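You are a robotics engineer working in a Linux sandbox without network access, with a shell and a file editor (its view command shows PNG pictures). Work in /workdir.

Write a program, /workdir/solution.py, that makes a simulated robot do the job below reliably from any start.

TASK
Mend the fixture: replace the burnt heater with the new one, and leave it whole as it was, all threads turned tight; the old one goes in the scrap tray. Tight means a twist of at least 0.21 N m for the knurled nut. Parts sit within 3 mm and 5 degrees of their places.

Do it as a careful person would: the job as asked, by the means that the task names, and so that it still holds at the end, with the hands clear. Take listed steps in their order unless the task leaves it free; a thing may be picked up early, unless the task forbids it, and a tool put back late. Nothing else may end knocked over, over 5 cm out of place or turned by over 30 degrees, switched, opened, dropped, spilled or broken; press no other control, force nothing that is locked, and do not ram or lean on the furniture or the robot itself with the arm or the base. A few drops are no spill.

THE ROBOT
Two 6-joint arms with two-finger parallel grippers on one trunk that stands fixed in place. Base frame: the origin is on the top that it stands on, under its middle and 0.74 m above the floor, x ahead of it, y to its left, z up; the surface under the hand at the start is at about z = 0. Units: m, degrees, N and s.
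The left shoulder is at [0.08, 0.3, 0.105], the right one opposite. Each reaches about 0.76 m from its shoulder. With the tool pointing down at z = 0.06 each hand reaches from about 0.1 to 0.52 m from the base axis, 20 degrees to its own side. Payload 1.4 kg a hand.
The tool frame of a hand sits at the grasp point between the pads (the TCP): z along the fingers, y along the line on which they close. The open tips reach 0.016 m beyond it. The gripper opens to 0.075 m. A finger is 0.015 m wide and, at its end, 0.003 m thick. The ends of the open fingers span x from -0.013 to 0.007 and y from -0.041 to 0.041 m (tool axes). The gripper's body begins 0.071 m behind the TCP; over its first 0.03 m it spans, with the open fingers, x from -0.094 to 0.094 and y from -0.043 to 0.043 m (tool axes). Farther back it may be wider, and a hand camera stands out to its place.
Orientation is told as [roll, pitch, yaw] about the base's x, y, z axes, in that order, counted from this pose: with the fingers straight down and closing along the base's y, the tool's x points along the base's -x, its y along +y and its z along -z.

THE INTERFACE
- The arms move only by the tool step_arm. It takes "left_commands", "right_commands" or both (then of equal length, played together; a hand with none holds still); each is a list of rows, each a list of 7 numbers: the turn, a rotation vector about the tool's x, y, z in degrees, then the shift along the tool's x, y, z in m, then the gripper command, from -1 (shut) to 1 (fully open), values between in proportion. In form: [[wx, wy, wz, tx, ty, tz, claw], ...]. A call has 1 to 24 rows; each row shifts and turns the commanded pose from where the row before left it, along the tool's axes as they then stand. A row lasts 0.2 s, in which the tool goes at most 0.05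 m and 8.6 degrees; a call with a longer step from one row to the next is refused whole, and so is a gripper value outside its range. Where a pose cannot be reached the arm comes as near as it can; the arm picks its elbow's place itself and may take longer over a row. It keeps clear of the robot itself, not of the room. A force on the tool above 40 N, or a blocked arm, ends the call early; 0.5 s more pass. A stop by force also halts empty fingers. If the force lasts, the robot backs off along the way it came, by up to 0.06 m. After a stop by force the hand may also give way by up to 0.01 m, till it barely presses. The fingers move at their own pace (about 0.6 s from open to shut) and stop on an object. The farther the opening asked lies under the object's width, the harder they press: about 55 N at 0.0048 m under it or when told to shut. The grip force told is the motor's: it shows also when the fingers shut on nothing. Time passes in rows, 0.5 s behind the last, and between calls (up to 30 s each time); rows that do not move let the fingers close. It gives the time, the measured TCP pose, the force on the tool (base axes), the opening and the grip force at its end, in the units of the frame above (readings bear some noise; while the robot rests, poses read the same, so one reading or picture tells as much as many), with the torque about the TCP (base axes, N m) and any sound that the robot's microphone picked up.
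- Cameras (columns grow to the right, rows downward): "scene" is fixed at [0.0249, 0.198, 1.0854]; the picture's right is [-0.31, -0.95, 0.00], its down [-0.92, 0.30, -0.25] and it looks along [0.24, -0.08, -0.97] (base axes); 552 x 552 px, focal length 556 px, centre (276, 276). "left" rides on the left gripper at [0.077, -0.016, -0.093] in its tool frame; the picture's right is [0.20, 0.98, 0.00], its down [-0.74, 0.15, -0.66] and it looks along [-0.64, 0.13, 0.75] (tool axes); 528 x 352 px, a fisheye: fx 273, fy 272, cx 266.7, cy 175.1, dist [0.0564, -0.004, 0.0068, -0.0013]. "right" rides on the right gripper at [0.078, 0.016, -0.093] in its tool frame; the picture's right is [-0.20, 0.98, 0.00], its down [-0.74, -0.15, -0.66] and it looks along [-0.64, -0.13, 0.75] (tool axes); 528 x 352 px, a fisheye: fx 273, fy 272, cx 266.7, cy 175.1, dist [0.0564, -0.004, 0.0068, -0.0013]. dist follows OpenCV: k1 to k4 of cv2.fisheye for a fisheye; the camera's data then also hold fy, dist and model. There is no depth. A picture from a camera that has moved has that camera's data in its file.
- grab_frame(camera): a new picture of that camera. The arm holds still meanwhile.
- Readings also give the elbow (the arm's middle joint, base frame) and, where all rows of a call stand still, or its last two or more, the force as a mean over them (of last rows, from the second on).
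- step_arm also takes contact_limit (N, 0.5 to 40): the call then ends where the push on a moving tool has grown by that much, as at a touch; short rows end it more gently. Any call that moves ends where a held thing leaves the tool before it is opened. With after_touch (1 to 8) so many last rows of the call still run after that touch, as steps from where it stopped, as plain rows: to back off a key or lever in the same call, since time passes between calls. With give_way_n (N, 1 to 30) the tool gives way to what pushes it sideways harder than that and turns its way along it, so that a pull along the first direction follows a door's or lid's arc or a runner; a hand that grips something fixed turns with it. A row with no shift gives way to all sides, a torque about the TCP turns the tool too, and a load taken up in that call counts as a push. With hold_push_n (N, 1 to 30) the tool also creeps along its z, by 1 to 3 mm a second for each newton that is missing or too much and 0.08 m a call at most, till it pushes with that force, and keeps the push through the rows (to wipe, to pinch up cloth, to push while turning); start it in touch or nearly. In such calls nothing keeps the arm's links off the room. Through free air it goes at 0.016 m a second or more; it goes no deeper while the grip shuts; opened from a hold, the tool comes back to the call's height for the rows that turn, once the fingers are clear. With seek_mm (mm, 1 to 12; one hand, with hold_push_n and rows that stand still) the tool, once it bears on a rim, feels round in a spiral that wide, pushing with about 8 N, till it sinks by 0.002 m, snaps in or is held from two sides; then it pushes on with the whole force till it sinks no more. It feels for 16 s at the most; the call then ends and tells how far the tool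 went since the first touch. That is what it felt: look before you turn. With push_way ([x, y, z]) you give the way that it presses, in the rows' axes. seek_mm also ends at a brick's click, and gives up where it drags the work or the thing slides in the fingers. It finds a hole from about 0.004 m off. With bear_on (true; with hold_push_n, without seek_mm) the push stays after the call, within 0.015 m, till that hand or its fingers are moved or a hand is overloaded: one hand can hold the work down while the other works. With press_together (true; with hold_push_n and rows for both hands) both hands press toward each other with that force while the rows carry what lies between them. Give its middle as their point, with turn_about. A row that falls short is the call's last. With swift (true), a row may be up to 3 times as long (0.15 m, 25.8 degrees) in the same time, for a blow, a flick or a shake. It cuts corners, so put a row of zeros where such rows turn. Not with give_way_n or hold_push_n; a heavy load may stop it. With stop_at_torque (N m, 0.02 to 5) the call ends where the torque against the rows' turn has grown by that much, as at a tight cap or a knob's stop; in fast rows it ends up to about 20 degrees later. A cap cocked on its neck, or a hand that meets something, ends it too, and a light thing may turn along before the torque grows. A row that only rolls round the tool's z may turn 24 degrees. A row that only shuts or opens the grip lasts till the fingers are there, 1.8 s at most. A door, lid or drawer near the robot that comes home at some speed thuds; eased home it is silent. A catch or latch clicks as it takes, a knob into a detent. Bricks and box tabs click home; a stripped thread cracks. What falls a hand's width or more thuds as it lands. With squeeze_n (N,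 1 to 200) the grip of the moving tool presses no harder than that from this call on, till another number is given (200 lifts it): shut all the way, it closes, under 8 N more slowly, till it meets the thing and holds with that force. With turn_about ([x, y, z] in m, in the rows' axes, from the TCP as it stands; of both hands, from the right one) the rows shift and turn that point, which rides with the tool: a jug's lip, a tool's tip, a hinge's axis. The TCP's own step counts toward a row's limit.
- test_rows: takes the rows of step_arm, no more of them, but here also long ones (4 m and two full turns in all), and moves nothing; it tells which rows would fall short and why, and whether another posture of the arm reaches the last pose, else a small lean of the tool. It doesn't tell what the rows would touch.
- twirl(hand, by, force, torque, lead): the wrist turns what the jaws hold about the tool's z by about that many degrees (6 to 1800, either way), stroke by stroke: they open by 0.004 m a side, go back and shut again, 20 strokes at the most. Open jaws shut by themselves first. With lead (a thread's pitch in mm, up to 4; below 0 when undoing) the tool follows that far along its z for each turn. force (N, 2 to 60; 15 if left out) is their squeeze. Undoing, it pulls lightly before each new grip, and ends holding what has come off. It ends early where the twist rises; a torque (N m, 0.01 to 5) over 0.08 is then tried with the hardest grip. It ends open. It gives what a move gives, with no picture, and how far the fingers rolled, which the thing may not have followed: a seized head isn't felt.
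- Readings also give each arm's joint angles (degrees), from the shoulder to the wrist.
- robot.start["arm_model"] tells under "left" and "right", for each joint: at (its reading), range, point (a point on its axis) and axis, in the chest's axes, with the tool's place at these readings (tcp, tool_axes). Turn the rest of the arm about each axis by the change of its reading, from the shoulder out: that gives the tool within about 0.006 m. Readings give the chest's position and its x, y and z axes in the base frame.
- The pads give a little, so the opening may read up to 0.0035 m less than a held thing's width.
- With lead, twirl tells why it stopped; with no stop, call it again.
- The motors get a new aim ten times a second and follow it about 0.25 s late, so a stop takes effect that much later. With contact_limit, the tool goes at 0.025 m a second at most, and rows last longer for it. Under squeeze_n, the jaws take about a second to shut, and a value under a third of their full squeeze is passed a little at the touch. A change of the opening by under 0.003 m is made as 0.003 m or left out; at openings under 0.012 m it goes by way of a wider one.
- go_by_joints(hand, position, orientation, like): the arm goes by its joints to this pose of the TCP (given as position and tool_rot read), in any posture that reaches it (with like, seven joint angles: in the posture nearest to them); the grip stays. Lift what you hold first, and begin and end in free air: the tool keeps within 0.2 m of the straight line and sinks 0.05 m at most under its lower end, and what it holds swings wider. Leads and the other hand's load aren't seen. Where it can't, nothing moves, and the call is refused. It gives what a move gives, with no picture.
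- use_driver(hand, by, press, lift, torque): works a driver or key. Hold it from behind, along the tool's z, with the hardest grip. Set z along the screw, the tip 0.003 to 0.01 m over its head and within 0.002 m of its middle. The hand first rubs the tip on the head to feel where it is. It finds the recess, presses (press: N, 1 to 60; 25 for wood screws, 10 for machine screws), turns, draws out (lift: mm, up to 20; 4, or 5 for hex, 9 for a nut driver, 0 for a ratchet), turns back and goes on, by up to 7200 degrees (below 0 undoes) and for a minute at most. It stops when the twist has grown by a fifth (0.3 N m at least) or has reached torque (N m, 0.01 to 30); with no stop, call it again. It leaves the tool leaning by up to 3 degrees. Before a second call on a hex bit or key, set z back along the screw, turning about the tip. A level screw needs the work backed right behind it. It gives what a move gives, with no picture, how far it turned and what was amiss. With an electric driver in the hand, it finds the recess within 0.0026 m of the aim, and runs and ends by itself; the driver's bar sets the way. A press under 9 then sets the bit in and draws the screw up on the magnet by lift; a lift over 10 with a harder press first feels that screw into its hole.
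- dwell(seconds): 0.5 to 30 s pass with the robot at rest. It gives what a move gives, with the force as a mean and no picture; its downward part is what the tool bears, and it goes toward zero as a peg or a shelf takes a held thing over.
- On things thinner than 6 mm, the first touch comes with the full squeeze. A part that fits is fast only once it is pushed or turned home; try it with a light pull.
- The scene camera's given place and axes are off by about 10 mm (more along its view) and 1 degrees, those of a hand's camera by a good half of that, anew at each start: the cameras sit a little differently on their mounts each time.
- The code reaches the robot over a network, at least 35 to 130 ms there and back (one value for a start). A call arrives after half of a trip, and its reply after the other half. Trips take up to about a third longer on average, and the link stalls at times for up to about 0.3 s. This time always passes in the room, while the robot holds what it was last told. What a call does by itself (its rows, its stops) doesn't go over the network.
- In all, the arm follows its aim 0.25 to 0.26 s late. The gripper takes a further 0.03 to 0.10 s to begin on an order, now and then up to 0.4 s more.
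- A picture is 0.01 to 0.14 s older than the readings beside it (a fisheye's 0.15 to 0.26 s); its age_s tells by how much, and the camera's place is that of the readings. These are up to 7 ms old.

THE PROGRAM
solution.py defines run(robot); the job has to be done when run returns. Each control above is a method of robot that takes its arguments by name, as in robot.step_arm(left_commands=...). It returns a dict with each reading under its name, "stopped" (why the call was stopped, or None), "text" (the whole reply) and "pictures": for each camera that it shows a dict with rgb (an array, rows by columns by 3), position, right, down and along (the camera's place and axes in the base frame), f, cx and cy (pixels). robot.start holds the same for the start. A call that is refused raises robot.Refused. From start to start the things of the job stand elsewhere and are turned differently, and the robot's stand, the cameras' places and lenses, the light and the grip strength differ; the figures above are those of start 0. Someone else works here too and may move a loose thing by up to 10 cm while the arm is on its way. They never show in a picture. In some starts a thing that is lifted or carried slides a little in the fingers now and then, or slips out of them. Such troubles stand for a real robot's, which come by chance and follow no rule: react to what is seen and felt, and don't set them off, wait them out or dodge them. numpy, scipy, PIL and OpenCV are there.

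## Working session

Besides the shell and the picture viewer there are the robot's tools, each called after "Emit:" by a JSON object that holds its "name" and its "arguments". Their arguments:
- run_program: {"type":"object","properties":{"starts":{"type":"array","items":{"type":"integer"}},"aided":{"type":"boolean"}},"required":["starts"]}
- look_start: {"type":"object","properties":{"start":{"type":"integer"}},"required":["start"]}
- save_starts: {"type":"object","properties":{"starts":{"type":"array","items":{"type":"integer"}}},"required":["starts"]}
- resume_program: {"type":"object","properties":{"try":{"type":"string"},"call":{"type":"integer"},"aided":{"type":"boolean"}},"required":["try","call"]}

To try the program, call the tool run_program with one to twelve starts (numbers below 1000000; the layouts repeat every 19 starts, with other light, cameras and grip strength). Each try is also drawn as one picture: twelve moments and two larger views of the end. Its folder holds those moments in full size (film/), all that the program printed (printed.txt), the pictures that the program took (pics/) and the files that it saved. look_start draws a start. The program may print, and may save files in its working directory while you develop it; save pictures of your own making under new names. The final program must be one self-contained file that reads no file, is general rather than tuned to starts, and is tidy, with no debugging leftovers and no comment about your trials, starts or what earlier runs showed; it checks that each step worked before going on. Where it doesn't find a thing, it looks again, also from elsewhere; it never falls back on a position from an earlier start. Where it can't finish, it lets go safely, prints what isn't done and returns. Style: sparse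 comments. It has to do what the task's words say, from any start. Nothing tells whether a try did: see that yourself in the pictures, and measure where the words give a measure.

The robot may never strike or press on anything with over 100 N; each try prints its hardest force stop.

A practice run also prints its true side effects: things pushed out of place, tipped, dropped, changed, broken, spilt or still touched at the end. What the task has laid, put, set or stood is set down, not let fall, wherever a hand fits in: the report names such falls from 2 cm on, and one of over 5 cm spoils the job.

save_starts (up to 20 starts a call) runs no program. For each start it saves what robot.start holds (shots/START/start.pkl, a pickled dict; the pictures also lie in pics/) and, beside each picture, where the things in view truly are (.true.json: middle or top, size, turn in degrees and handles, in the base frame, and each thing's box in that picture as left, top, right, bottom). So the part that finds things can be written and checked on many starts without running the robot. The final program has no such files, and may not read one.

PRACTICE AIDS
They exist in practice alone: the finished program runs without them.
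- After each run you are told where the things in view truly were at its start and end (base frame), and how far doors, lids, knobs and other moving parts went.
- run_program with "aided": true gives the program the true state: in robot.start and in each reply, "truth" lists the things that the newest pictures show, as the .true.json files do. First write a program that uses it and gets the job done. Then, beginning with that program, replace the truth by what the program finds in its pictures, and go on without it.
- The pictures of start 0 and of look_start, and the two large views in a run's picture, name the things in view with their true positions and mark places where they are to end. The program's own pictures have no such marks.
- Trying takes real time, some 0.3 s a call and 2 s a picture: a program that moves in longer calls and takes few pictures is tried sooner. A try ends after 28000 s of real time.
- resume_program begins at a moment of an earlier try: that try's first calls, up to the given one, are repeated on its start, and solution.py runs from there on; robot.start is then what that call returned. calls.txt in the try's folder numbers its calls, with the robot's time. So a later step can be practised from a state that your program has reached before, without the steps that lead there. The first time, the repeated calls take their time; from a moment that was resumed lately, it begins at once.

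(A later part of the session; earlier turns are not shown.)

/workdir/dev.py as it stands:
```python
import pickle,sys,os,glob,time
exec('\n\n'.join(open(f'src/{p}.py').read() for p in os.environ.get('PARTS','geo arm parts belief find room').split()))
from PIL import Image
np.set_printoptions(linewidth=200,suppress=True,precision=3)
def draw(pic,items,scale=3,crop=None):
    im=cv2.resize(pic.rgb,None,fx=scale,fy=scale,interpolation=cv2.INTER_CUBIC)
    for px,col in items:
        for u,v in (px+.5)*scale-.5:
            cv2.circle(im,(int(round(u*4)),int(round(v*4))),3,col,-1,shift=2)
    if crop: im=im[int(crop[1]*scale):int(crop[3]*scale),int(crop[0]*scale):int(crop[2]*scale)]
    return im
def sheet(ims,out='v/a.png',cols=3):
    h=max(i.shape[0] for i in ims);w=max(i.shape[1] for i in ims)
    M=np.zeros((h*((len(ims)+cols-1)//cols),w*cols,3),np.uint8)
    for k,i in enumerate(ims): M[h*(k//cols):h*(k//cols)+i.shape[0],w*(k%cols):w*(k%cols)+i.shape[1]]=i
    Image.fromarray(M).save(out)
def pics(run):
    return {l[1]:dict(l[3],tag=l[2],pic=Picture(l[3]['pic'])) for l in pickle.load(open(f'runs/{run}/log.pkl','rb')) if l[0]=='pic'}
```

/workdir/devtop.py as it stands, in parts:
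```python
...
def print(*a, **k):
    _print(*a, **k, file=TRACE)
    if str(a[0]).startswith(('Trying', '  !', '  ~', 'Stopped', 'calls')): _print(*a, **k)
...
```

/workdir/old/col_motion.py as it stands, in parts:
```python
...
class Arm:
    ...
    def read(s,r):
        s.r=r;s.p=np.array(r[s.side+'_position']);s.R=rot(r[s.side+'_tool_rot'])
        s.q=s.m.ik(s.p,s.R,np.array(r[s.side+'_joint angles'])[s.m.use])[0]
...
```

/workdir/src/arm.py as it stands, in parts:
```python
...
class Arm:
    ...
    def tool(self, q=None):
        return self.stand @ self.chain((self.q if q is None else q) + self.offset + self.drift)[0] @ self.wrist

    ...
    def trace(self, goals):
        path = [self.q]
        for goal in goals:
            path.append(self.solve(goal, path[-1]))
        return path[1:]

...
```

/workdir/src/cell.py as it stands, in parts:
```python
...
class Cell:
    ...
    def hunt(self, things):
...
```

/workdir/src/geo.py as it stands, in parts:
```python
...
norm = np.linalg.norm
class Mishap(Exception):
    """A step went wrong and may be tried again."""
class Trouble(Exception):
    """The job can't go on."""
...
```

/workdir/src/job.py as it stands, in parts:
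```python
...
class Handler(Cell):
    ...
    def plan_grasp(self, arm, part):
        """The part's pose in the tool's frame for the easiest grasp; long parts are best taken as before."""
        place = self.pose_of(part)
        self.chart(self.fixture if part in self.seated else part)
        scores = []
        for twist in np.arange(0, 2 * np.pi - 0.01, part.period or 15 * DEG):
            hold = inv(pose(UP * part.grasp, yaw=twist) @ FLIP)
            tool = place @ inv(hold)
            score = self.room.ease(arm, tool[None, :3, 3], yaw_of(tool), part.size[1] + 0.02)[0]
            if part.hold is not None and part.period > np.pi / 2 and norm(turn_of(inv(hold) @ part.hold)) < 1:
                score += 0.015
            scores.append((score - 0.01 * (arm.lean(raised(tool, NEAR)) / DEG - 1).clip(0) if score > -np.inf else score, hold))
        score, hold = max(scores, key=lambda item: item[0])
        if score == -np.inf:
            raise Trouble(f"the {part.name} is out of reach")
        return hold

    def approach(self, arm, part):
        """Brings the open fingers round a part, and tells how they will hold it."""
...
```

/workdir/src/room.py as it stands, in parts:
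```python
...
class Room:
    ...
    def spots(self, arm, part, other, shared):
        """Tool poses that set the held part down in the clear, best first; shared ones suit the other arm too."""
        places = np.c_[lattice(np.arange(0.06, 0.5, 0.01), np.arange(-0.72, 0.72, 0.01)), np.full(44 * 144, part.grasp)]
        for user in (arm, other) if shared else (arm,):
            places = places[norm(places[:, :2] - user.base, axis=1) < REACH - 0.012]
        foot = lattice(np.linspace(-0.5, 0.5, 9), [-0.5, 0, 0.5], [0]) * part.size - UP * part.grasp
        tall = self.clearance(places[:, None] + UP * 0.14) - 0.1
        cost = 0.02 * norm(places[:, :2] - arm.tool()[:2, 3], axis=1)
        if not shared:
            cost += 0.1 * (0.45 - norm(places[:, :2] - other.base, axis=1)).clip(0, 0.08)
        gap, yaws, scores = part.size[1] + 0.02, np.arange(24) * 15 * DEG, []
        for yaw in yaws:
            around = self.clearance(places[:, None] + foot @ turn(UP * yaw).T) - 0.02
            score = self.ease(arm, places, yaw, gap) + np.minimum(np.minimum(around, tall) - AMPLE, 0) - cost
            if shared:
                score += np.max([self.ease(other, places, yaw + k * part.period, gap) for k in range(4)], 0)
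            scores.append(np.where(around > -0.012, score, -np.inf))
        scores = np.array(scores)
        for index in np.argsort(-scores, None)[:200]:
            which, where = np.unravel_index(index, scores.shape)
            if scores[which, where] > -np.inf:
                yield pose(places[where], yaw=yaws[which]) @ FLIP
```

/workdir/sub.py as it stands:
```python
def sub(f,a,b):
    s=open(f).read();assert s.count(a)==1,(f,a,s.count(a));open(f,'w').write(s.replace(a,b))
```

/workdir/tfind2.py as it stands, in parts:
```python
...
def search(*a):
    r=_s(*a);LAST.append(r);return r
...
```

```bash
cd /workdir && ls runs/034_start2052 runs/034_start2052/pics | tail -30; grep -n "LET GO load bar\|PARK\|load bar" runs/034_start2052/trace.txt | head -40; cat tview.py; cat devtop.py
```

```text
400_left.json
400_left.png
403_left.json
403_left.png
415_left.json
415_left.png
421_left.json
421_left.png
432_left.json
432_left.png
435_left.json
435_left.png
437_left.json
437_left.png
440_left.json
440_left.png
445_left.json
445_left.png
448_left.json
448_left.png
455_left.json
455_left.png
460_left.json
460_left.png
471_left.json
471_left.png
474_left.json
474_left.png
476_left.json
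476_left.png
120:STEP 3 take off the load bar
121:201 410s TAKE load bar left
131:218 436s SET DOWN load bar [250. 390.   0.] -150
136:224 451s LET GO load bar
138:    229 l load bar seen 0.80/189 d [-0.8 -0.1 -0.8] [ 0.1 -0.   0.2] at [ 2.8 -0.4 46.7] v 1.0
275:STEP 8 put in the load bar
276:424 766s TAKE load bar left
278:    427 l load bar seen 0.79/114 d [ 0.   0.2 -0.1] [ 0.  -0.  -0.1] at [ -2.5   1.2 162. ] v 1.2
280:    429 l load bar NOT SEEN 0.00/184 d [0. 0. 0.] [0. 0. 0.] at [ 0.2  0.4 49.3] v 3.1
281:    429 l search load bar (array([141.2, 428.6]), -152)
282:Trying again: the load bar wasn't where expected
283:431 780s TAKE load bar left
311:<run_path>.Trouble: the load bar is out of reach
312:Stopped Trouble('the load bar is out of reach')
import os
os.environ['PARTS']='geo arm parts belief find room cell'
exec(open('dev.py').read())
MAKE={'nut':lambda:make_nut(0),'load bar':make_bar,'heat sink':make_sink,'burnt heater':lambda:make_heater('b','dark'),'new heater':lambda:make_heater('n','copper'),'tray':make_tray,'fixture':make_fixture}
TH={k:f() for k,f in MAKE.items()}
def load(run):
    L=pickle.load(open(f'runs/{run}/log.pkl','rb'))
    return L,{e[1]:e for e in L if e[0]=='raw'}
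def sight_of(e,raw):
    d=e[3];pic=Picture(raw[e[1]][3]);shape=TH[e[2]].shape;screen=Shape()
    if e[0]=='fit' and e[2]=='fixture':
        for n,s in d['seated']: shape=shape+TH[n].shape.moved(s)
    if d.get('mount') is not None:
        screen=fingers(d['gap'],d['mount'][1,3]).bulk(MM).moved(inv(d['mount']))
        if d.get('load'): screen=screen+TH[d['load'][0]].shape.bulk(2*MM).moved(inv(d['mount'])@d['load'][1])
    return pic,shape,screen
def overlay(sight,view,scale=2):
    pic,shape,screen=sight
    i=shape.showing(pic,view,screen)
    px,nm,w=pic.outline(apply(view,shape.points[i]),shape.steps[i]@view[:3,:3].T)
    o,s=pic.edges_near(px,nm,2);f=(s*np.exp(-.5*o**2)).max(1)
    return draw(pic,[(px[f>.35],(0,255,0)),(px[f<=.35],(255,0,0))],scale)
if __name__=='__main__':
    ims=[]
    for a in sys.argv[1:]:
        run,call,name=a.split(':');L,raw=load(run)
        if name=='raw': ims.append(cv2.resize(raw[int(call)][3]['rgb'],None,fx=2,fy=2,interpolation=cv2.INTER_CUBIC));continue
        e=[e for e in L if e[0] in('fit','hold') and e[1]==int(call) and name in e[2]][-1]
        ims.append(overlay(sight_of(e,raw),e[3]['view']))
    sheet(ims,cols=2)
import pickle, time, sys, base64, zlib, io, traceback
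np.set_printoptions(linewidth=200, suppress=True, precision=1)
LOG = []
TRACE = open('trace.txt', 'w', buffering=1)
_print = print
def print(*a, **k):
    _print(*a, **k, file=TRACE)
    if str(a[0]).startswith(('Trying', '  !', '  ~', 'Stopped', 'calls')): _print(*a, **k)
class Spy:
    def __init__(s, robot):
        s.r = robot; s.n = 0; s.start = robot.start; s.Refused = robot.Refused; s.last = robot.start; s.truth = robot.start.get('truth'); s.watch = 0
    def __getattr__(s, k):
        if k.startswith('__'): raise AttributeError(k)
        f = getattr(s.r, k)
        def g(**kw):
            out = f(**kw); s.n += 1
            if 't' in out: s.last = out
            LOG.append(('call', s.n, k, kw, {a: b for a, b in out.items() if a != 'pictures'}))
            if k == 'grab_frame':
                s.pic = out['pictures'][kw['camera']]; s.truth = out.get('truth')
                LOG.append(('raw', s.n, kw['camera'], s.pic))
            if k == 'grab_frame' and s.watch:
                s.watch -= 1; print('  ! truth', [(t['name'], t.get('centre'), t['yaw'], t.get('tilt')) for t in s.truth or [] if any(w in t['name'] for w in s.what)])
            if 'left the tool' in (out.get('stopped') or ''):
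                s.what = [a.load.name for a in s.job.arms if a.load]; s.watch = 1 if s.what else 0
                print('  ! at', [(a.load.name, out[a.name + '_position']) for a in s.job.arms if a.load])
            if out.get('stopped') or 'out of reach' in out['text']: print('  !', s.n, k, out.get('stopped'), [l[:200] for l in out['text'].split('\n') if 'reach' in l])
            for l in out['text'].split('\n'):
                if 'sound' in l or 'heard' in l: print('  ~', s.n, l[:200])
            return out
        return g
CLASSES = {c.__name__: c for c in (Shape, Arm, Thing, Overview, Belief, Room, Job)}
class Out(pickle.Pickler):
    def persistent_id(s, o):
        if isinstance(o, Spy): return 'robot'
        if isinstance(o, type) and CLASSES.get(o.__name__) is o: return o.__name__
    def reducer_override(s, o):
        if CLASSES.get(type(o).__name__) is type(o): return object.__new__, (type(o),), {k: (None if k == 'distances' else v) for k, v in o.__dict__.items()}
        return NotImplemented
class In(pickle.Unpickler):
    def persistent_load(s, i): return R if i == 'robot' else CLASSES[i]
def checkpoint(job, name, extra=None):
    b = io.BytesIO(); Out(b).dump((job, R.n, name, extra)); open(f'ck_{name}_{R.n}.bin', 'wb').write(zlib.compress(b.getvalue()))
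def traced(cls, name, show):
    f = getattr(cls, name)
    def g(*a, **k):
        before = show(*a, **k)
        if before is not None and not hasattr(before, 'send'): print(R.n, '%.0fs' % R.last['t'], before); return f(*a, **k)
        if before is None: return f(*a, **k)
        next(before); out = f(*a, **k)
        try: before.send(out)
        except StopIteration: pass
        return out
    setattr(cls, name, g)
FITS = []
_match = match
def match(*a):
    f = _match(*a); FITS.append(f); del FITS[:-10]; return f
def rel(job, eye, thing): return inv(thing.pose) @ (eye.tool() if eye in job.arms else eye.camera())
def s_observe(job, eye, picture, thing):
    before = rel(job, eye, thing); seen = yield
    f = FITS[-1]; after = rel(job, eye, thing)
    print('   ', R.n, eye.name[0], thing.name, 'seen' if seen else 'NOT SEEN', '%.2f/%d' % (f.found, f.length), 'd', (after - before)[:3, 3] / MM, turn_of(after @ inv(before)) / DEG, 'at', after[:3, 3] / MM, 'v %.1f' % (job.belief.vagueness(eye, thing) / MM) if eye in job.arms else '')
    LOG.append(('fit', R.n, thing.name, dict(view=f.view, info=f.info, found=f.found, camera=eye.camera(), pose=thing.pose, seated=[(p.name, p.sits) for p in job.seated], gap=getattr(eye, 'gap', 0), mount=getattr(eye, 'mount', None), q=getattr(eye, 'q', None), load=eye.load and (eye.load.name, eye.load.hold), truth=R.truth)))
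def s_discover(job, eye, picture, thing):
    ok = yield
    print('   ', R.n, eye.name[0], 'search', thing.name, (thing.pose[:2, 3] / MM, round(yaw_of(thing.pose) / DEG)) if ok else 'NONE')
def s_hold(job, arm, picture):
    before = arm.load.hold if arm.load.first_hold is None else arm.load.first_hold; yield
    h = arm.load.hold; f = max(FITS[-2:], key=lambda f: f.found)
    print('   ', R.n, 'hold %.2f %.2f/%d' % (FITS[-2].found, FITS[-1].found, f.length), h[:3, 3] / MM, 'slid', (h - before)[:3, 3] / MM, turn_of(h @ inv(before)) / DEG)
    LOG.append(('hold', R.n, arm.load.name, dict(view=inv(arm.mount) @ h, found=f.found, gap=arm.gap, mount=arm.mount, first=before)))
def s_perch(job, arm, part):
    ok = yield
    print('  ! PERCHED', R.n, part.name, ok, '%.2f' % max(f.found for f in FITS[-5:]), nudge_of(inv(part.seat) @ part.sits) / np.r_[[MM] * 3, [DEG] * 3], [(t['centre'], t['yaw'], t['tilt']) for t in R.truth or [] if part.name in t['name']])
_rummage = rummage
def rummage(sights, part, guess):
    f = _rummage(sights, part, guess)
    LOG.append(('rummage', R.n, part.name, dict(sights=[(dict(rgb=s.picture.rgb), s.screen.solids, s.frame) for s in sights], guess=guess, view=f.view, found=f.found, truth=R.truth, fixture=R.job.fixture.pose)))
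    return f
traced(Cell, 'perched', s_perch)
def s_seat(job, arm, part):
    f = yield; s = f.view
    print('   ', R.n, 'SEAT', part.name, ['%.2f/%d' % (f.found, f.length) for f in FITS[-2:]], nudge_of(inv(part.seat) @ s) / np.r_[[MM] * 3, [DEG] * 3], 'expected rise %.1f' % (part.rise() / MM), [(t['centre'], t['yaw'], t['tilt']) for t in R.truth or [] if part.name in t['name']])
    LOG.append(('hold', R.n, part.name, dict(view=inv(arm.camera()) @ job.fixture.pose @ s, found=0, gap=arm.gap, mount=arm.mount)))
def s_mount(arm):
    ok = yield
    print('   ', R.n, 'mount', ok, '%.2f' % FITS[-1].found, nudge_of(arm.mount @ inv(arm.told_mount)) / np.r_[[MM] * 3, [DEG] * 3])
def s_move(arm, goal, step=0.025, **o):
    yield
    if o.get('free') is False: print('   ', R.n, 'contact move err', (arm.tool() - goal)[:3, 3] / MM, turn_of(arm.tool() @ inv(goal)) / DEG, 'z %.1f' % (arm.tool()[2, 3] / MM))
def s_settle(arm, goal, *a, **o):
    n = R.n; yield
    print('   ', R.n, 'settled in', R.n - n, (arm.tool() - goal)[:3, 3] / MM, turn_of(arm.tool() @ inv(goal)) / DEG)
def s_roll(arm, place, roll, *a, **o):
    yield
    if o.get('free') is False: print('   ', R.n, 'rolled to %.1f' % (arm.polar(arm.tool())[3] / DEG), 'lag %.2f' % ((arm.aim - arm.motor)[5] / DEG), (arm.tool() - place)[:3, 3] / MM, 'Tz', R.last[arm.name + '_torque'][2], 'gap', arm.gap)
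traced(Cell, 'observe', s_observe); traced(Cell, 'discover', s_discover); traced(Cell, 'check_hold', s_hold); traced(Arm, 'find_mount', s_mount)
traced(Cell, 'check_seat', s_seat); traced(Arm, 'move', s_move); traced(Arm, 'settle', s_settle); traced(Arm, 'roll', s_roll)
traced(Job, 'unscrew', lambda j, a, p: f'UNSCREW {a.name}'); traced(Job, 'run_down', lambda j, a, p: f'RUN DOWN {a.name} {p.rise()/MM:.1f}')
traced(Handler, 'take', lambda j, a, p: f'TAKE {p.name} {a.name}')
traced(Job, 'set_down', lambda j, a, p: f'SET DOWN {a.load.name} {p[:3,3]/MM} {yaw_of(p)/DEG:.0f}')
traced(Job, 'insert', lambda j, a: f'INSERT {a.load.name}')
traced(Job, 'let_go', lambda j, a, *r: f'LET GO {a.load.name}')
def run(robot):
    global R
    R = Spy(robot); t0 = time.time()
    try:
        if RESUME: job, R.n, name, extra = In(io.BytesIO(zlib.decompress(base64.b64decode(RESUME)))).load()
        else: job, name = Job(R), None
        for p in (*job.nuts, job.bar, job.sink, job.old, job.new): p.__dict__.setdefault('fitted', p in job.seated); p.__dict__.setdefault('first_hold', p.hold)
        for p in (*job.nuts, job.bar, job.sink, job.old, job.new, job.fixture, job.tray): p.__dict__.setdefault('sure', p.pose is not None)
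        for a in job.arms:
            for k, v in dict(stickiness=np.full(6, 0.92), last_way=np.zeros(6), corridor=0.25, knocks=0).items(): a.__dict__.setdefault(k, v)
        R.job = job; work(job, name)
    except Exception as e: traceback.print_exc(file=TRACE); print('Stopped', repr(e))
    finally:
        print('calls', R.n, 'sim', R.last['t'], 'real %.0f' % (time.time() - t0))
        pickle.dump(LOG, open('log.pkl', 'wb'))
def work(job, name):
    for i, step in list(enumerate(job.steps()))[int(name or 0):]:
        checkpoint(job, str(i)); print('STEP', i, step[0])
        job.persist(*step[1:])
```

```bash
cd /workdir && python3 tview.py 034_start2052:427:raw 034_start2052:429:raw 2>&1 | tail -3; sed -n 283,312p runs/034_start2052/trace.txt | head -8; ls runs/034_start2052 | head -30; ls runs/034_start2052/pics | wc -l
```

```text
431 780s TAKE load bar left
Traceback (most recent call last):
  File "solution.py", line 1670, in run
    R.job = job; work(job, name)
                 ~~~~^^^^^^^^^^^
  File "solution.py", line 1678, in work
    job.persist(*step[1:])
    ~~~~~~~~~~~^^^^^^^^^^^
calls.txt
ck_0_0.bin
ck_1_32.bin
ck_2_120.bin
ck_3_201.bin
ck_4_229.bin
ck_5_257.bin
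ck_6_291.bin
ck_7_386.bin
ck_8_424.bin
film
film.png
log.pkl
pics
printed.txt
solution.py
trace.txt
196
```

View /workdir/v/a.png

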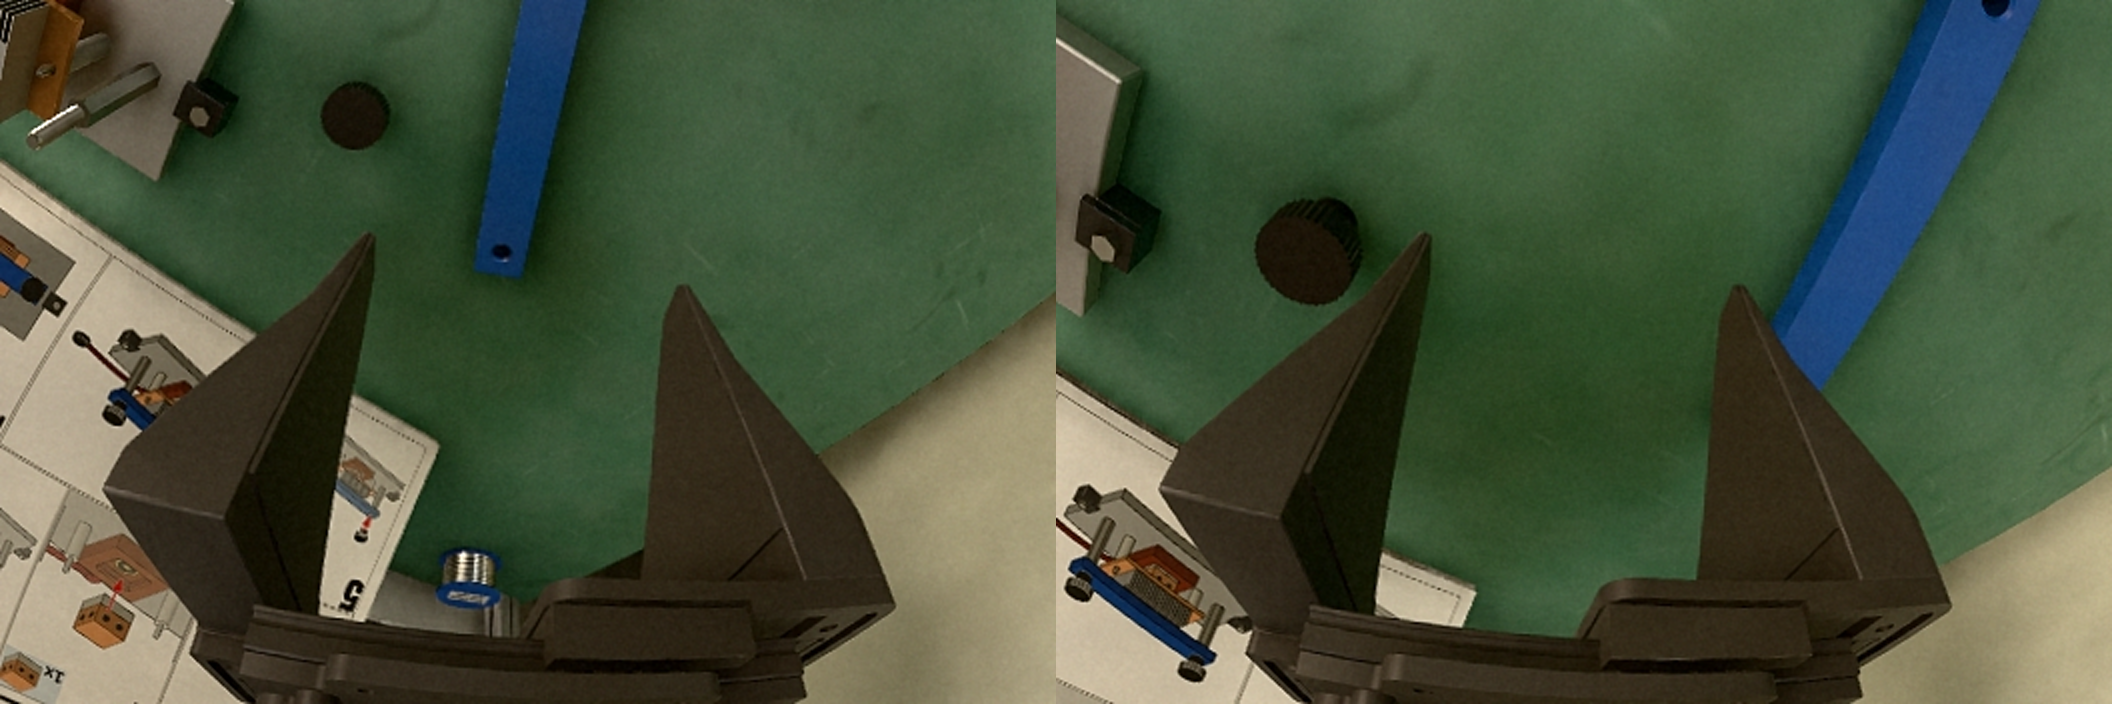

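View /workdir/runs/034_start2052/film.png

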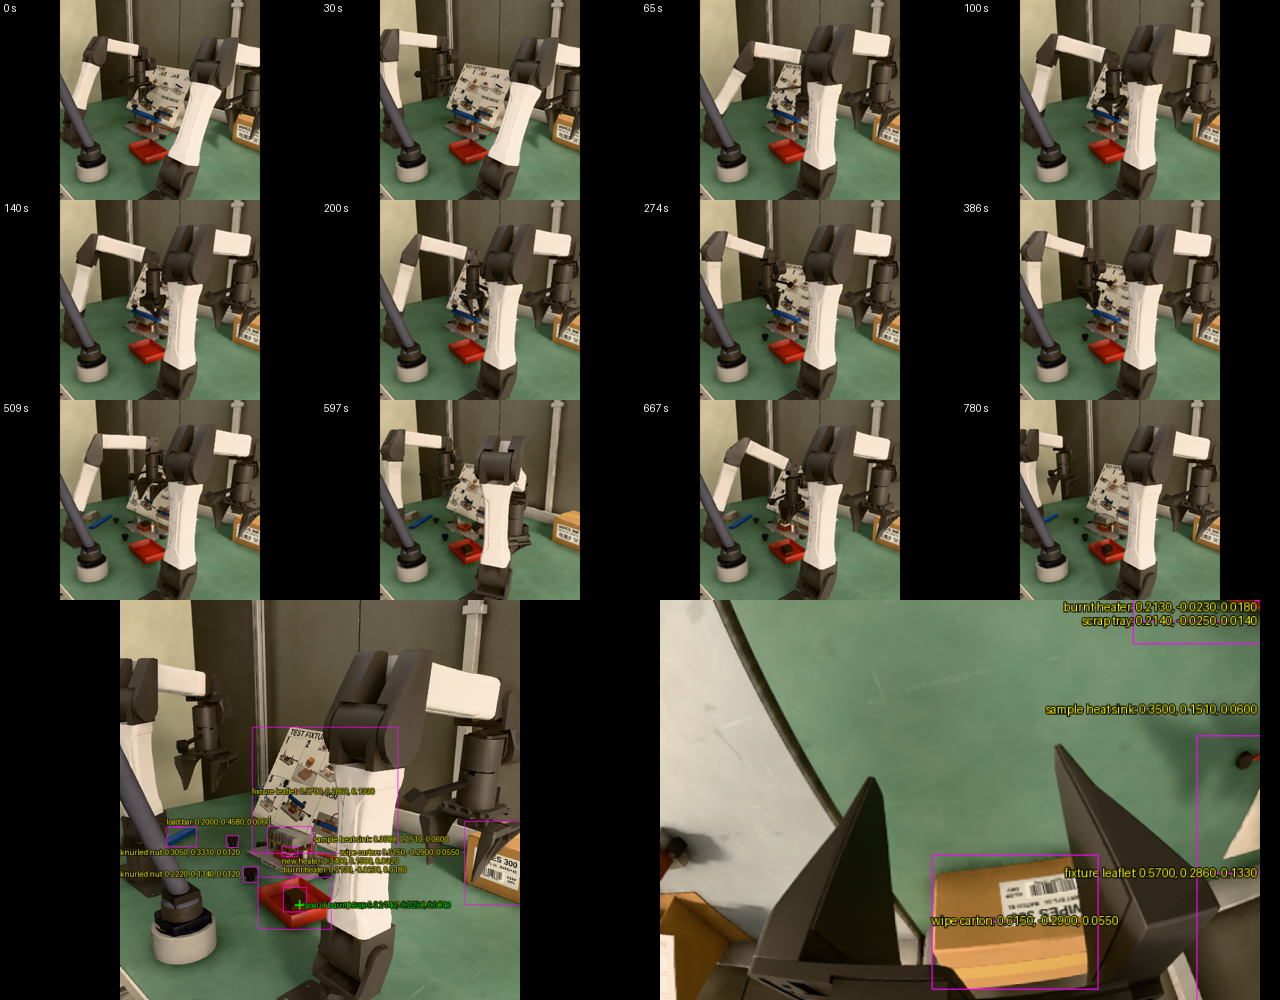

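```bash
cd /workdir && cat tmoved.py; cat tscan.py; python3 tscan.py 034 2>&1 | tail -40
```

```text
import pickle,sys,numpy as np
for run in sys.argv[1:]:
    L=pickle.load(open(f'{run}/log.pkl','rb'));last={}
    for e in L:
        if e[0]=='call' and e[2]=='grab_frame':
            for t in e[4].get('truth',[]):
                if any(k in t['name'] for k in('leaflet','carton','spool','scrap tray')):
                    now=(t['centre'],t['yaw'])
                    if t['name'] in last and (np.abs(np.array(last[t['name']][1][0])-now[0]).max()>.0011 or abs(last[t['name']][1][1]-now[1])>1): print(run,t['name'],last[t['name']],'->',e[1],now)
                    last[t['name']]=(e[1],now)
import re,glob,sys,numpy as np
for f in sorted(g for r in sys.argv[1:] for g in glob.glob(f'runs/{r}_*/trace.txt')):
    t=open(f).read();out=[]
    def lo(p): 
        v=[float(x) for x in re.findall(p,t)];return '%.2f'%min(v) if v else '-'
    ins=[(m[1].split()[-1],len(re.findall('contact move',m[2]))) for m in re.finditer(r'INSERT ([a-z ]+)\n(.*?)(?:LET GO|SET DOWN|Trying)',t,re.S)]
    tz=[re.findall(r'Tz ([\d.-]+)',re.search(rf'STEP {s} (.*?)STEP {s+1}',t,re.S)[1])[-1] for s in (10,11)] if 'STEP 12' in t else None
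    v=[float(x) for x in re.findall(r'fixture (?:NOT SEEN|seen) .*? v ([\d.]+)',t)]
    print(f[5:-10],'mount',re.findall(r'mount \w+ ([\d.]+)',t),'obs',lo(r'[lr] (?:nut|load bar|heat sink|\w+ heater|tray) seen ([\d.]+)'),'hold',lo(r'hold ([\d.]+)'),'seat',lo(r"SEAT [a-z ]+ \['([\d.]+)"),
      'ins',[i for i in ins if i[1]>2],'none',len(re.findall('search .* NONE',t)),'Tz',tz,'vmax',max(v),'perch',t.count('PERCHED'))
034_start2003 mount ['0.75'] obs 0.52 hold 0.42 seat 0.46 ins [('heater', 4)] none 4 Tz ['0.6', '0.6'] vmax 2.4 perch 0
034_start2024 mount ['0.76', '0.78'] obs 0.44 hold 0.39 seat 0.38 ins [] none 6 Tz ['0.5', '0.48'] vmax 4.4 perch 0
034_start2032 mount ['0.86'] obs 0.45 hold 0.29 seat 0.32 ins [('heater', 10)] none 1 Tz ['0.5', '0.49'] vmax 3.2 perch 0
034_start2033 mount ['0.79', '0.84'] obs 0.48 hold 0.38 seat 0.34 ins [('heater', 5)] none 9 Tz ['0.49', '0.47'] vmax 25.1 perch 0
034_start2035 mount ['0.81', '0.77'] obs 0.38 hold 0.36 seat 0.27 ins [('bar', 5)] none 5 Tz ['0.6', '0.5'] vmax 2.7 perch 0
034_start2049 mount ['0.66'] obs 0.50 hold 0.34 seat 0.30 ins [] none 4 Tz ['0.55', '0.62'] vmax 2.6 perch 0
034_start2052 mount ['0.78', '0.76'] obs 0.53 hold 0.46 seat 0.50 ins [('heater', 7)] none 8 Tz None vmax 25.0 perch 0
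034_start2065 mount ['0.88'] obs 0.53 hold 0.30 seat 0.33 ins [] none 4 Tz ['0.54', '0.48'] vmax 3.3 perch 0
034_start2079 mount ['0.84'] obs 0.50 hold 0.41 seat 0.47 ins [('heater', 7), ('bar', 4)] none 4 Tz ['0.64', '0.58'] vmax 2.8 perch 0
034_start2081 mount ['0.88', '0.74'] obs 0.51 hold 0.14 seat 0.46 ins [] none 3 Tz ['0.51', '0.53'] vmax 4.3 perch 0
034_start2094 mount ['0.82', '0.94'] obs 0.30 hold 0.29 seat 0.38 ins [('heater', 12)] none 7 Tz ['0.53', '0.43'] vmax 2.5 perch 1
034_start2097 mount ['0.80', '0.70'] obs 0.49 hold 0.42 seat 0.51 ins [] none 2 Tz ['0.44', '0.48'] vmax 2.9 perch 0
```

```bash
cd /workdir; ls runs | sed 's/_.*//' | sort | uniq -c | tr '\n' ' '
```

```text
      1 002       1 003       2 004       2 005       4 006       1 007       1 008       1 009       6 012       1 013       1 014       1 015      12 016      12 017       1 018       1 019       1 020      12 021       1 022       1 023       1 024       1 025      12 026      12 027      12 028      12 034 
```

```bash
cd /workdir && cat > tjump.py <<'E'
import re,glob,numpy as np
for f in sorted(glob.glob('runs/*/trace.txt')):
    t=open(f).read().split('\n');last={};n=0
    for i,l in enumerate(t):
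        m=re.search(r'SET DOWN ([a-z ]+) \[\s*([-\d.]+)\s+([-\d.]+)',l)
        if m: last.setdefault(m[1],[]).append((float(m[2]),float(m[3])))
        m=re.search(r'search ([a-z ]+) \(array\(\[\s*([-\d.]+),\s*([-\d.]+)',l)
        if m:
            p=np.array([float(m[2]),float(m[3])])
            nxt=' '.join(t[i+1:i+2])
            if "wasn't where" in nxt and m[1] in last:
                q=min(last[m[1]],key=lambda q:np.linalg.norm(p-q))
                r=lambda p:min(np.hypot(p[0]-60,p[1]-s) for s in(300,-300))
                print(f[5:-10],m[1],q,'->',p,'d %.0f r %.0f -> %.0f'%(np.linalg.norm(p-q),r(q),r(p)))
            last.setdefault(m[1],[]).append(tuple(p))
E
python3 tjump.py; ls runs/*/trace.txt | wc -l; cat > tpark.py <<'E'
import re,glob,numpy as np,collections
D=collections.defaultdict(list)
for f in sorted(glob.glob('runs/02[68]*/trace.txt')+glob.glob('runs/034*/trace.txt')):
    for m in re.finditer(r'SET DOWN ([a-z ]+) \[\s*([-\d.]+)\s+([-\d.]+)\s+([-\d.]+)',open(f).read()):
        if float(m[4])<1: D[m[1]].append(round(min(np.hypot(float(m[2])-60,float(m[3])-s) for s in(300,-300))))
for k,v in D.items(): print(k,sorted(v))
E
python3 tpark.py
```

```text
016_start21 tray (np.float64(350.1), np.float64(-152.2)) -> [ 371.1 -148.4] d 21 r 326 -> 346
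016_start23 burnt heater (240.0, -10.0) -> [304.8 -47.5] d 75 r 341 -> 352
016_start28 tray (np.float64(366.0), np.float64(-151.0)) -> [ 343.1 -154. ] d 23 r 340 -> 319
016_start29 new heater (np.float64(250.4), np.float64(-112.2)) -> [242.4 -30.2] d 82 r 267 -> 326
016_start29 new heater (np.float64(242.4), np.float64(-30.2)) -> [242.5 -30.8] d 1 r 326 -> 325
017_start45 heat sink (310.0, 560.0) -> [233.4 549.4] d 77 r 361 -> 304
021_start60 heat sink (100.0, -510.0) -> [  34.7 -522.9] d 67 r 214 -> 224
021_start62 load bar (280.0, 310.0) -> [223.4 299.6] d 58 r 220 -> 163
021_start64 load bar (210.0, 450.0) -> [232.6 514.4] d 68 r 212 -> 275
021_start66 tray (np.float64(367.6), np.float64(-152.3)) -> [ 346.6 -155.1] d 21 r 341 -> 321
026_start70 new heater (np.float64(271.9), np.float64(-396.7)) -> [ 190.2 -396.5] d 82 r 233 -> 162
026_start75 new heater (np.float64(416.8), np.float64(-368.0)) -> [ 398.9 -371.8] d 18 r 363 -> 346
026_start76 nut (220.0, 130.0) -> [220.2 131.4] d 1 r 233 -> 233
026_start77 nut (300.0, 330.0) -> [379.7 352.4] d 83 r 242 -> 324
026_start77 nut (np.float64(379.7), np.float64(352.4)) -> [379.5 352.8] d 0 r 324 -> 324
026_start77 nut (np.float64(379.5), np.float64(352.8)) -> [379.6 352.8] d 0 r 324 -> 324
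026_start77 nut (np.float64(379.6), np.float64(352.8)) -> [379.7 352.9] d 0 r 324 -> 324
026_start77 nut (np.float64(379.6), np.float64(352.8)) -> [379.6 352.7] d 0 r 324 -> 324
026_start77 nut (np.float64(379.6), np.float64(352.8)) -> [379.6 352.8] d 0 r 324 -> 324
026_start77 nut (np.float64(379.6), np.float64(352.8)) -> [379.7 352.8] d 0 r 324 -> 324
028_start1013 burnt heater (210.0, -40.0) -> [140. -18.] d 73 r 300 -> 293
028_start1015 nut (360.0, -380.0) -> [ 308.2 -414.4] d 62 r 310 -> 273
034_start2003 new heater (np.float64(360.4), np.float64(-480.4)) -> [ 343.2 -564.7] d 86 r 350 -> 388
034_start2052 load bar (250.0, 390.0) -> [141.2 428.6] d 115 r 210 -> 152
034_start2065 heat sink (280.0, -50.0) -> [264.1  35.5] d 87 r 333 -> 334
034_start2094 burnt heater (230.0, 10.0) -> [431.1 206.4] d 281 r 336 -> 383
034_start2094 burnt heater (np.float64(431.1), np.float64(206.4)) -> [430.2 199.9] d 7 r 383 -> 383
79
nut [208, 208, 208, 210, 210, 211, 211, 212, 212, 212, 212, 212, 212, 213, 214, 215, 219, 220, 220, 226, 227, 227, 227, 228, 228, 230, 231, 232, 233, 233, 233, 233, 233, 237, 241, 242, 242, 242, 242, 242, 242, 242, 248, 252, 253, 255, 255, 257, 262, 267, 272, 272, 280, 286, 292, 292, 292, 294, 296, 296, 296, 296, 297, 301, 304, 310, 321, 332, 332, 342, 347, 361]
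load bar [210, 210, 210, 210, 210, 210, 211, 211, 212, 213, 213, 214, 216, 219, 219, 220, 220, 221, 221, 224, 227, 227, 227, 227, 227, 227, 230, 233, 233, 320, 325, 325, 354, 358, 361, 361, 361, 362]
heat sink [200, 202, 210, 210, 210, 211, 211, 211, 212, 221, 224, 230, 231, 231, 241, 250, 252, 253, 255, 259, 262, 262, 262, 262, 262, 269, 277, 297, 326, 331, 333, 341, 341, 345, 364, 372]
burnt heater [280, 300, 300, 300, 301, 301, 304, 304, 307, 309, 309, 309, 309, 309, 314, 314, 319, 328, 331, 336, 336, 350]
new heater [215, 215, 228, 304, 309, 314, 319, 328]
```

```bash
cd /workdir && cat runs/034_start2094/printed.txt; python3 tmoved.py runs/034_start2094; grep -n -A60 "STEP 5" runs/034_start2094/trace.txt | cut -c1-220 | head -90
```

```text
  ! at [('burnt heater', [0.3506, 0.1459, 0.1572])]
  ! 288 step_arm stopped in row 5 (left hand): the held thing left the tool; the commanded pose is now the measured one []
Trying again: stopped in row 5 (left hand): the held thing left the tool; the commanded pose is now the measured one
  ! truth [('burnt heater', [0.438, 0.198, 0.016], 75.0, 90)]
  ! PERCHED 296 burnt heater False 0.04 [0. 0. 0. 0. 0. 0.] [([0.438, 0.198, 0.016], 75.0, 90)]
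Trying again: the burnt heater wasn't where expected
Trying again: the burnt heater wasn't where expected
Trying again: the burnt heater wasn't where expected
Trying again: the tray wasn't where expected
  ! at [('load bar', [0.2528, 0.4148, 0.0325])]
  ! 521 step_arm stopped in row 1 (left hand): the held thing left the tool; the commanded pose is now the measured one []
Trying again: stopped in row 1 (left hand): the held thing left the tool; the commanded pose is now the measured one
  ! truth [('load bar', [0.243, 0.417, 0.006], 42.0, 0)]
calls 815 sim 1405.5 real 1576
runs/034_start2094 fixture leaflet (331, ([0.576, 0.247, 0.133], -88.0)) -> 336 ([0.591, 0.249, 0.133], -87.0)
runs/034_start2094 fixture leaflet (336, ([0.591, 0.249, 0.133], -87.0)) -> 342 ([0.596, 0.25, 0.133], -87.0)
154:STEP 5 scrap the burnt heater
155-271 506s TAKE burnt heater left
156-    274 l fixture seen 0.71/463 d [-0.1 -1.   0.6] [-0.2  0.1  0.1] at [ -0.8  -1.5 160.2] v 0.7
157-    276 l fixture seen 0.70/653 d [ 0.3  0.1 -0.6] [ 0.1 -0.  -0. ] at [ 0.7  0.1 75. ] v 0.5
158-    278 settled in 1 [ 0.1  0.1 -0.9] [ 0.3 -0.   0.1]
159-    280 l fixture seen 0.68/723 d [-0.1 -0.1  0.2] [-0.   0.1 -0.1] at [-0.5 -0.8 50.3] v 0.5
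160-    281 settled in 1 [-0.  -0.3  1.1] [ 0.1 -0.3 -0.2]
161-    284 contact move err [-0.9  0.3 -6.9] [ 0.3  0.8 -0. ] z 60.0
162-    286 hold 0.47 0.47/74 [-0.2  0.  29.3] slid [-0.3  0.   0.5] [ 0.  -0.4 -0. ]
163-    286 l fixture seen 0.69/589 d [-0.1 -0.8 -0.9] [-0.1  0.1  0. ] at [-0.7 -0.8 67.6] v 0.5
164-    287 s fixture seen 0.59/224 d [ 0.1 -0.5 -0.2] [ 0. -0.  0.] at [-760.9  617.1  503.9] 
165-287 528s SET DOWN burnt heater [230.  10.   0.] 30
166-  ! at [('burnt heater', [0.3506, 0.1459, 0.1572])]
167-  ! 288 step_arm stopped in row 5 (left hand): the held thing left the tool; the commanded pose is now the measured one []
168-Trying again: stopped in row 5 (left hand): the held thing left the tool; the commanded pose is now the measured one
169-  ! truth [('burnt heater', [0.438, 0.198, 0.016], 75.0, 90)]
170-    292 l fixture seen 0.70/426 d [0.4 0.2 0.4] [0.  0.  0.2] at [  0.8   0.3 161.5] v 0.7
171-    294 l fixture seen 0.64/374 d [-0.3 -1.1 -0.1] [-0.2  0.  -0.1] at [ -0.1   0.6 160. ] v 0.8
172-    296 l fixture seen 0.71/317 d [1.2 0.4 0.1] [ 0.1 -0.2  0.3] at [ -0.3   0.2 160.3] v 0.8
173-  ! PERCHED 296 burnt heater False 0.04 [0. 0. 0. 0. 0. 0.] [([0.438, 0.198, 0.016], 75.0, 90)]
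174-    298 l fixture seen 0.68/429 d [-0.  -0.3  0.2] [-0.1  0.  -0.1] at [ -2.8  -0.7 158.8] v 0.7
175-    298 l search burnt heater (array([ 281.4, -160.4]), 101)
176-298 552s TAKE burnt heater right
177-    309 mount True 0.94 [-0.6  2.1  1.3 -0.1 -0.  -0.7]
178-    311 r fixture seen 0.57/306 d [10.3 12.5 -2.3] [-1.8 -1.3  2.5] at [-158.1  122.8  157.4] v 2.2
179-    313 r fixture seen 0.68/203 d [0.9 1.1 0.7] [ 0.   0.1 -0.2] at [-171.   106.7  161.3] v 1.7
180-    315 r fixture seen 0.62/309 d [-1.4  0.2 -0.3] [0.1 0.  0.2] at [-174.2  111.4  158.6] v 1.6
181-    317 r fixture seen 0.65/187 d [-0.5  1.6  0.1] [-0.2  0.2 -0.1] at [-315.6   60.8  160.1] v 2.2
182-    317 r burnt heater NOT SEEN 0.22/60 d [0. 0. 0.] [0. 0. 0.] at [ -3.    1.7 160.1] v 3.8
183-    317 r search burnt heater (array([431.1, 206.4]), 74)
184-Trying again: the burnt heater wasn't where expected
185-318 583s TAKE burnt heater left
186-    321 l fixture seen 0.74/123 d [0.4 0.3 0.4] [-0.  -0.1  0. ] at [ 52.6 -89.4 160.4] v 1.0
187-    321 l burnt heater NOT SEEN 0.32/48 d [0. 0. 0.] [0. 0. 0.] at [ -0.1   0.7 160.4] v 3.5
188-    321 l search burnt heater (array([430. , 199.7]), 77)
189-Trying again: the burnt heater wasn't where expected
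190-322 589s TAKE burnt heater left
191-    324 l fixture seen 0.85/80 d [ 0.3  0.3 -0.1] [ 0.1 -0.1 -0. ] at [ 46.7 -89.6 160.2] v 1.0
192-    324 l burnt heater NOT SEEN 0.43/59 d [0. 0. 0.] [0. 0. 0.] at [  0.8  -0.5 160.2] v 3.0
193-    324 l search burnt heater NONE
194-    326 l fixture seen 0.69/419 d [-0.3 -0.9 -0.2] [-0.2  0.   0.1] at [ 62.5 -34.4 159.1] v 0.8
195-    326 l search burnt heater (array([430.2, 199.9]), 79)
196-Trying again: the burnt heater wasn't where expected
197-327 595s TAKE burnt heater left
198-    329 l fixture seen 0.91/70 d [ 0.2  0.4 -0.1] [ 0.1 -0.  -0. ] at [ 45.  -89.8 161. ] v 1.0
199-    329 l burnt heater seen 0.38/59 d [-3.3 -0.3 -0.2] [0.  0.  0.7] at [ -4.2  -1.2 160.9] v 1.0
200-    331 l fixture seen 0.76/279 d [0.2 0.2 0.2] [-0.  -0.  -0.1] at [ 48.2 -88.5  63. ] v 0.6
201-    331 l burnt heater seen 0.35/87 d [-0.3  0.9 -0.2] [0.  0.  0.1] at [-1.6  1.7 62.8] v 0.6
202-    334 settled in 2 [-0.1  0.6  0.2] [ 0.5 -0.   0.1]
203-    336 l fixture seen 0.78/258 d [0.6 0.1 0.3] [-0.1 -0.2  0. ] at [ 50.2 -92.5  34.9] v 0.6
204-    336 l burnt heater seen 0.30/103 d [-0.   0.3 -0.2] [ 0.   0.  -1.1] at [ 1.1 -1.5 34.7] v 0.6
205-    337 settled in 1 [ 0.2 -0.  -0.5] [ 0.3  0.4 -0. ]
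206-    340 contact move err [-1.3  0.5 -8.7] [0.1 0.4 0. ] z 28.5
207-    342 hold 0.29 0.28/73 [ 0.5  0.  25.1] slid [0. 0. 0.] [0. 0. 0.]
208-    342 l fixture seen 0.75/294 d [-1.  -1.  -1.1] [-0.3  0.2  0.1] at [ 48.6 -90.8  31.5] v 0.6
209-    343 s fixture seen 0.60/224 d [-0.1 -0.6 -0.3] [ 0. -0.  0.] at [-760.8  617.   503.8] 
210-343 614s SET DOWN burnt heater [230.  10.   0.] 30
211-    347 hold 0.30 0.29/74 [ 0.1 -0.3 24.7] slid [-0.3 -0.3 -0.4] [-0.  -2.2 -0.1]
212-    347 l fixture seen 0.65/317 d [-0.4 -0.3 -0.2] [ 0.1  0.1 -0. ] at [-144.3  111.1   56.1] v 0.9
213-    349 settled in 1 [ 0.2  0.2 -0.8] [-0.1  0.  -0.2]
214-    350 contact move err [ 0.1 -0.3  3.9] [0.  0.1 0.1] z 24.6
```

```bash
cd /workdir && cat > /tmp/e.py <<'E'
from sub import sub
sub('src/job.py','''        if score == -np.inf:
            raise Trouble(f"the {part.name} is out of reach")
''','''        if score == -np.inf:
            if part in self.standing:
                self.hunt([part])
            raise Mishap(f"the {part.name} is out of reach")
''')
sub('src/room.py','''        cost = 0.02 * norm(places[:, :2] - arm.tool()[:2, 3], axis=1)
''','''        cost = 0.02 * norm(places[:, :2] - arm.tool()[:2, 3], axis=1) + 0.1 * (0.26 - norm(places[:, :2] - arm.base, axis=1)).clip(0)
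''')
E
PYTHONPATH=. python3 /tmp/e.py && python3 build.py --resume 034_start2052 8 devtop.py; cat build.py
```

```text
resume at call 424
"""build.py [--resume RUN STEP] files... : dev build; build.py --final"""
import sys,base64,zlib
parts='geo arm parts belief find room cell job'.split()
src='\n\n'.join(open(f'src/{p}.py').read() for p in parts)
args=sys.argv[1:]
if args[:1]==['--final']: src+='\n\n'+open('src/main.py').read();args=[]
elif args[:1]==['--resume']:
    import glob
    f=glob.glob(f'runs/{args[1]}/ck_{args[2]}_*.bin')[0];print('resume at call',f.split('_')[-1][:-4])
    src+='\n\nRESUME=%r\n'%base64.b64encode(open(f,'rb').read()).decode();args=args[3:]
else: src+='\n\nRESUME=None\n'
for f in args: src+='\n\n'+open(f).read()
open('solution.py','w').write(src)
```

Emit:
{"name": "resume_program", "arguments": {"try": "034_start2052", "call": 424, "aided": true}}

```text
start 2052: the program ran to its end; ended at 1265 s after 271 calls; force stops 0; side effects: none; picture: runs/035_start2052/film.png
truly, at the start (base frame, m): new heater middle [0.244, -0.161, 0.014], turned -27.0 degrees; sample heat sink middle [0.35, 0.15, 0.059], turned -90.0 degrees; load bar middle [0.35, 0.15, 0.079], turned -90.0 degrees; knurled nut middle [0.35, 0.23, 0.097], turned -90.0 degrees; knurled nut middle [0.35, 0.07, 0.097], turned -90.0 degrees; burnt heater middle [0.35, 0.15, 0.032], turned -90.0 degrees; mend scrap top [0.214, -0.025, 0.004], turned 80.0 degrees; fixture leaflet middle [0.57, 0.286, 0.133], turned -94.0 degrees; wipe carton middle [0.615, -0.29, 0.055], turned -94.0 degrees; scrap tray middle [0.214, -0.025, 0.014], turned 80.0 degrees; solder spool middle [0.64, 0.64, 0.02], turned -70.0 degrees
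truly, at the end (base frame, m): new heater middle [0.349, 0.15, 0.032], turned -180.0 degrees; sample heat sink middle [0.35, 0.151, 0.06], turned -90.0 degrees; load bar middle [0.349, 0.151, 0.079], turned -90.0 degrees; knurled nut middle [0.35, 0.23, 0.097], turned -21.0 degrees; knurled nut middle [0.35, 0.07, 0.097], turned 23.0 degrees; burnt heater middle [0.213, -0.023, 0.018], turned 170.0 degrees; mend scrap top [0.214, -0.025, 0.004], turned 80.0 degrees; fixture leaflet middle [0.57, 0.286, 0.133], turned -94.0 degrees; scrap tray middle [0.214, -0.025, 0.014], turned 80.0 degrees; wipe carton middle [0.615, -0.29, 0.055], turned -94.0 degrees
Trying again: the load bar wasn't where expected
Trying again: the load bar is out of reach
calls 695 sim 1264.9 real 498
```

```bash
cd /workdir && for f in runs/01[2-9]*/printed.txt runs/02*/printed.txt runs/03*/printed.txt; do if grep -q "left the tool\|isn't held" $f; then echo "== $f"; grep -h "! at\|! truth\|Stopped\|mended\|isn't held" $f | cut -c1-170; fi; done; ls -d runs/01[2-9]* runs/02* runs/03* | wc -l
```

```text
== runs/016_start21/printed.txt
== runs/016_start29/printed.txt
== runs/017_start22/printed.txt
  ! at [('heat sink', [0.3513, -0.2434, 0.1059])]
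  ! truth [('sample heat sink', [0.35, -0.25, 0.06], -90.0, 0)]
Stopped Trouble("can't find the heat sink")
== runs/017_start31/printed.txt
  ! at [('heat sink', [0.2655, 0.3144, 0.0541])]
  ! truth [('sample heat sink', [0.269, 0.316, 0.014], 13.0, 0)]
Stopped Trouble('too many mishaps')
== runs/017_start56/printed.txt
  ! at [('new heater', [0.3198, -0.0316, 0.0714])]
  ! truth [('new heater', [0.318, -0.035, 0.032], -45.0, 0)]
Stopped Trouble("can't find the new heater")
== runs/026_start71/printed.txt
  ! at [('heat sink', [0.2399, 0.4871, 0.153])]
  ! truth [('sample heat sink', [0.243, 0.508, 0.014], 21.0, 0)]
== runs/026_start73/printed.txt
  ! at [('load bar', [0.3464, -0.2529, 0.1299])]
  ! truth [('load bar', [0.351, -0.25, 0.079], -90.0, 0)]
== runs/027_start1008/printed.txt
Stopped: the burnt heater is out of reach. Not done: scrap the burnt heater, put in the new heater, put in the heat sink, put in the load bar, screw on a nut, screw on a 
== runs/028_start1012/printed.txt
  ! at [('new heater', [0.1649, 0.0651, 0.1547])]
  ! truth [('new heater', [0.158, -0.006, 0.014], -27.0, 0)]
== runs/034_start2094/printed.txt
  ! at [('burnt heater', [0.3506, 0.1459, 0.1572])]
  ! truth [('burnt heater', [0.438, 0.198, 0.016], 75.0, 90)]
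  ! at [('load bar', [0.2528, 0.4148, 0.0325])]
  ! truth [('load bar', [0.243, 0.417, 0.006], 42.0, 0)]
101
```

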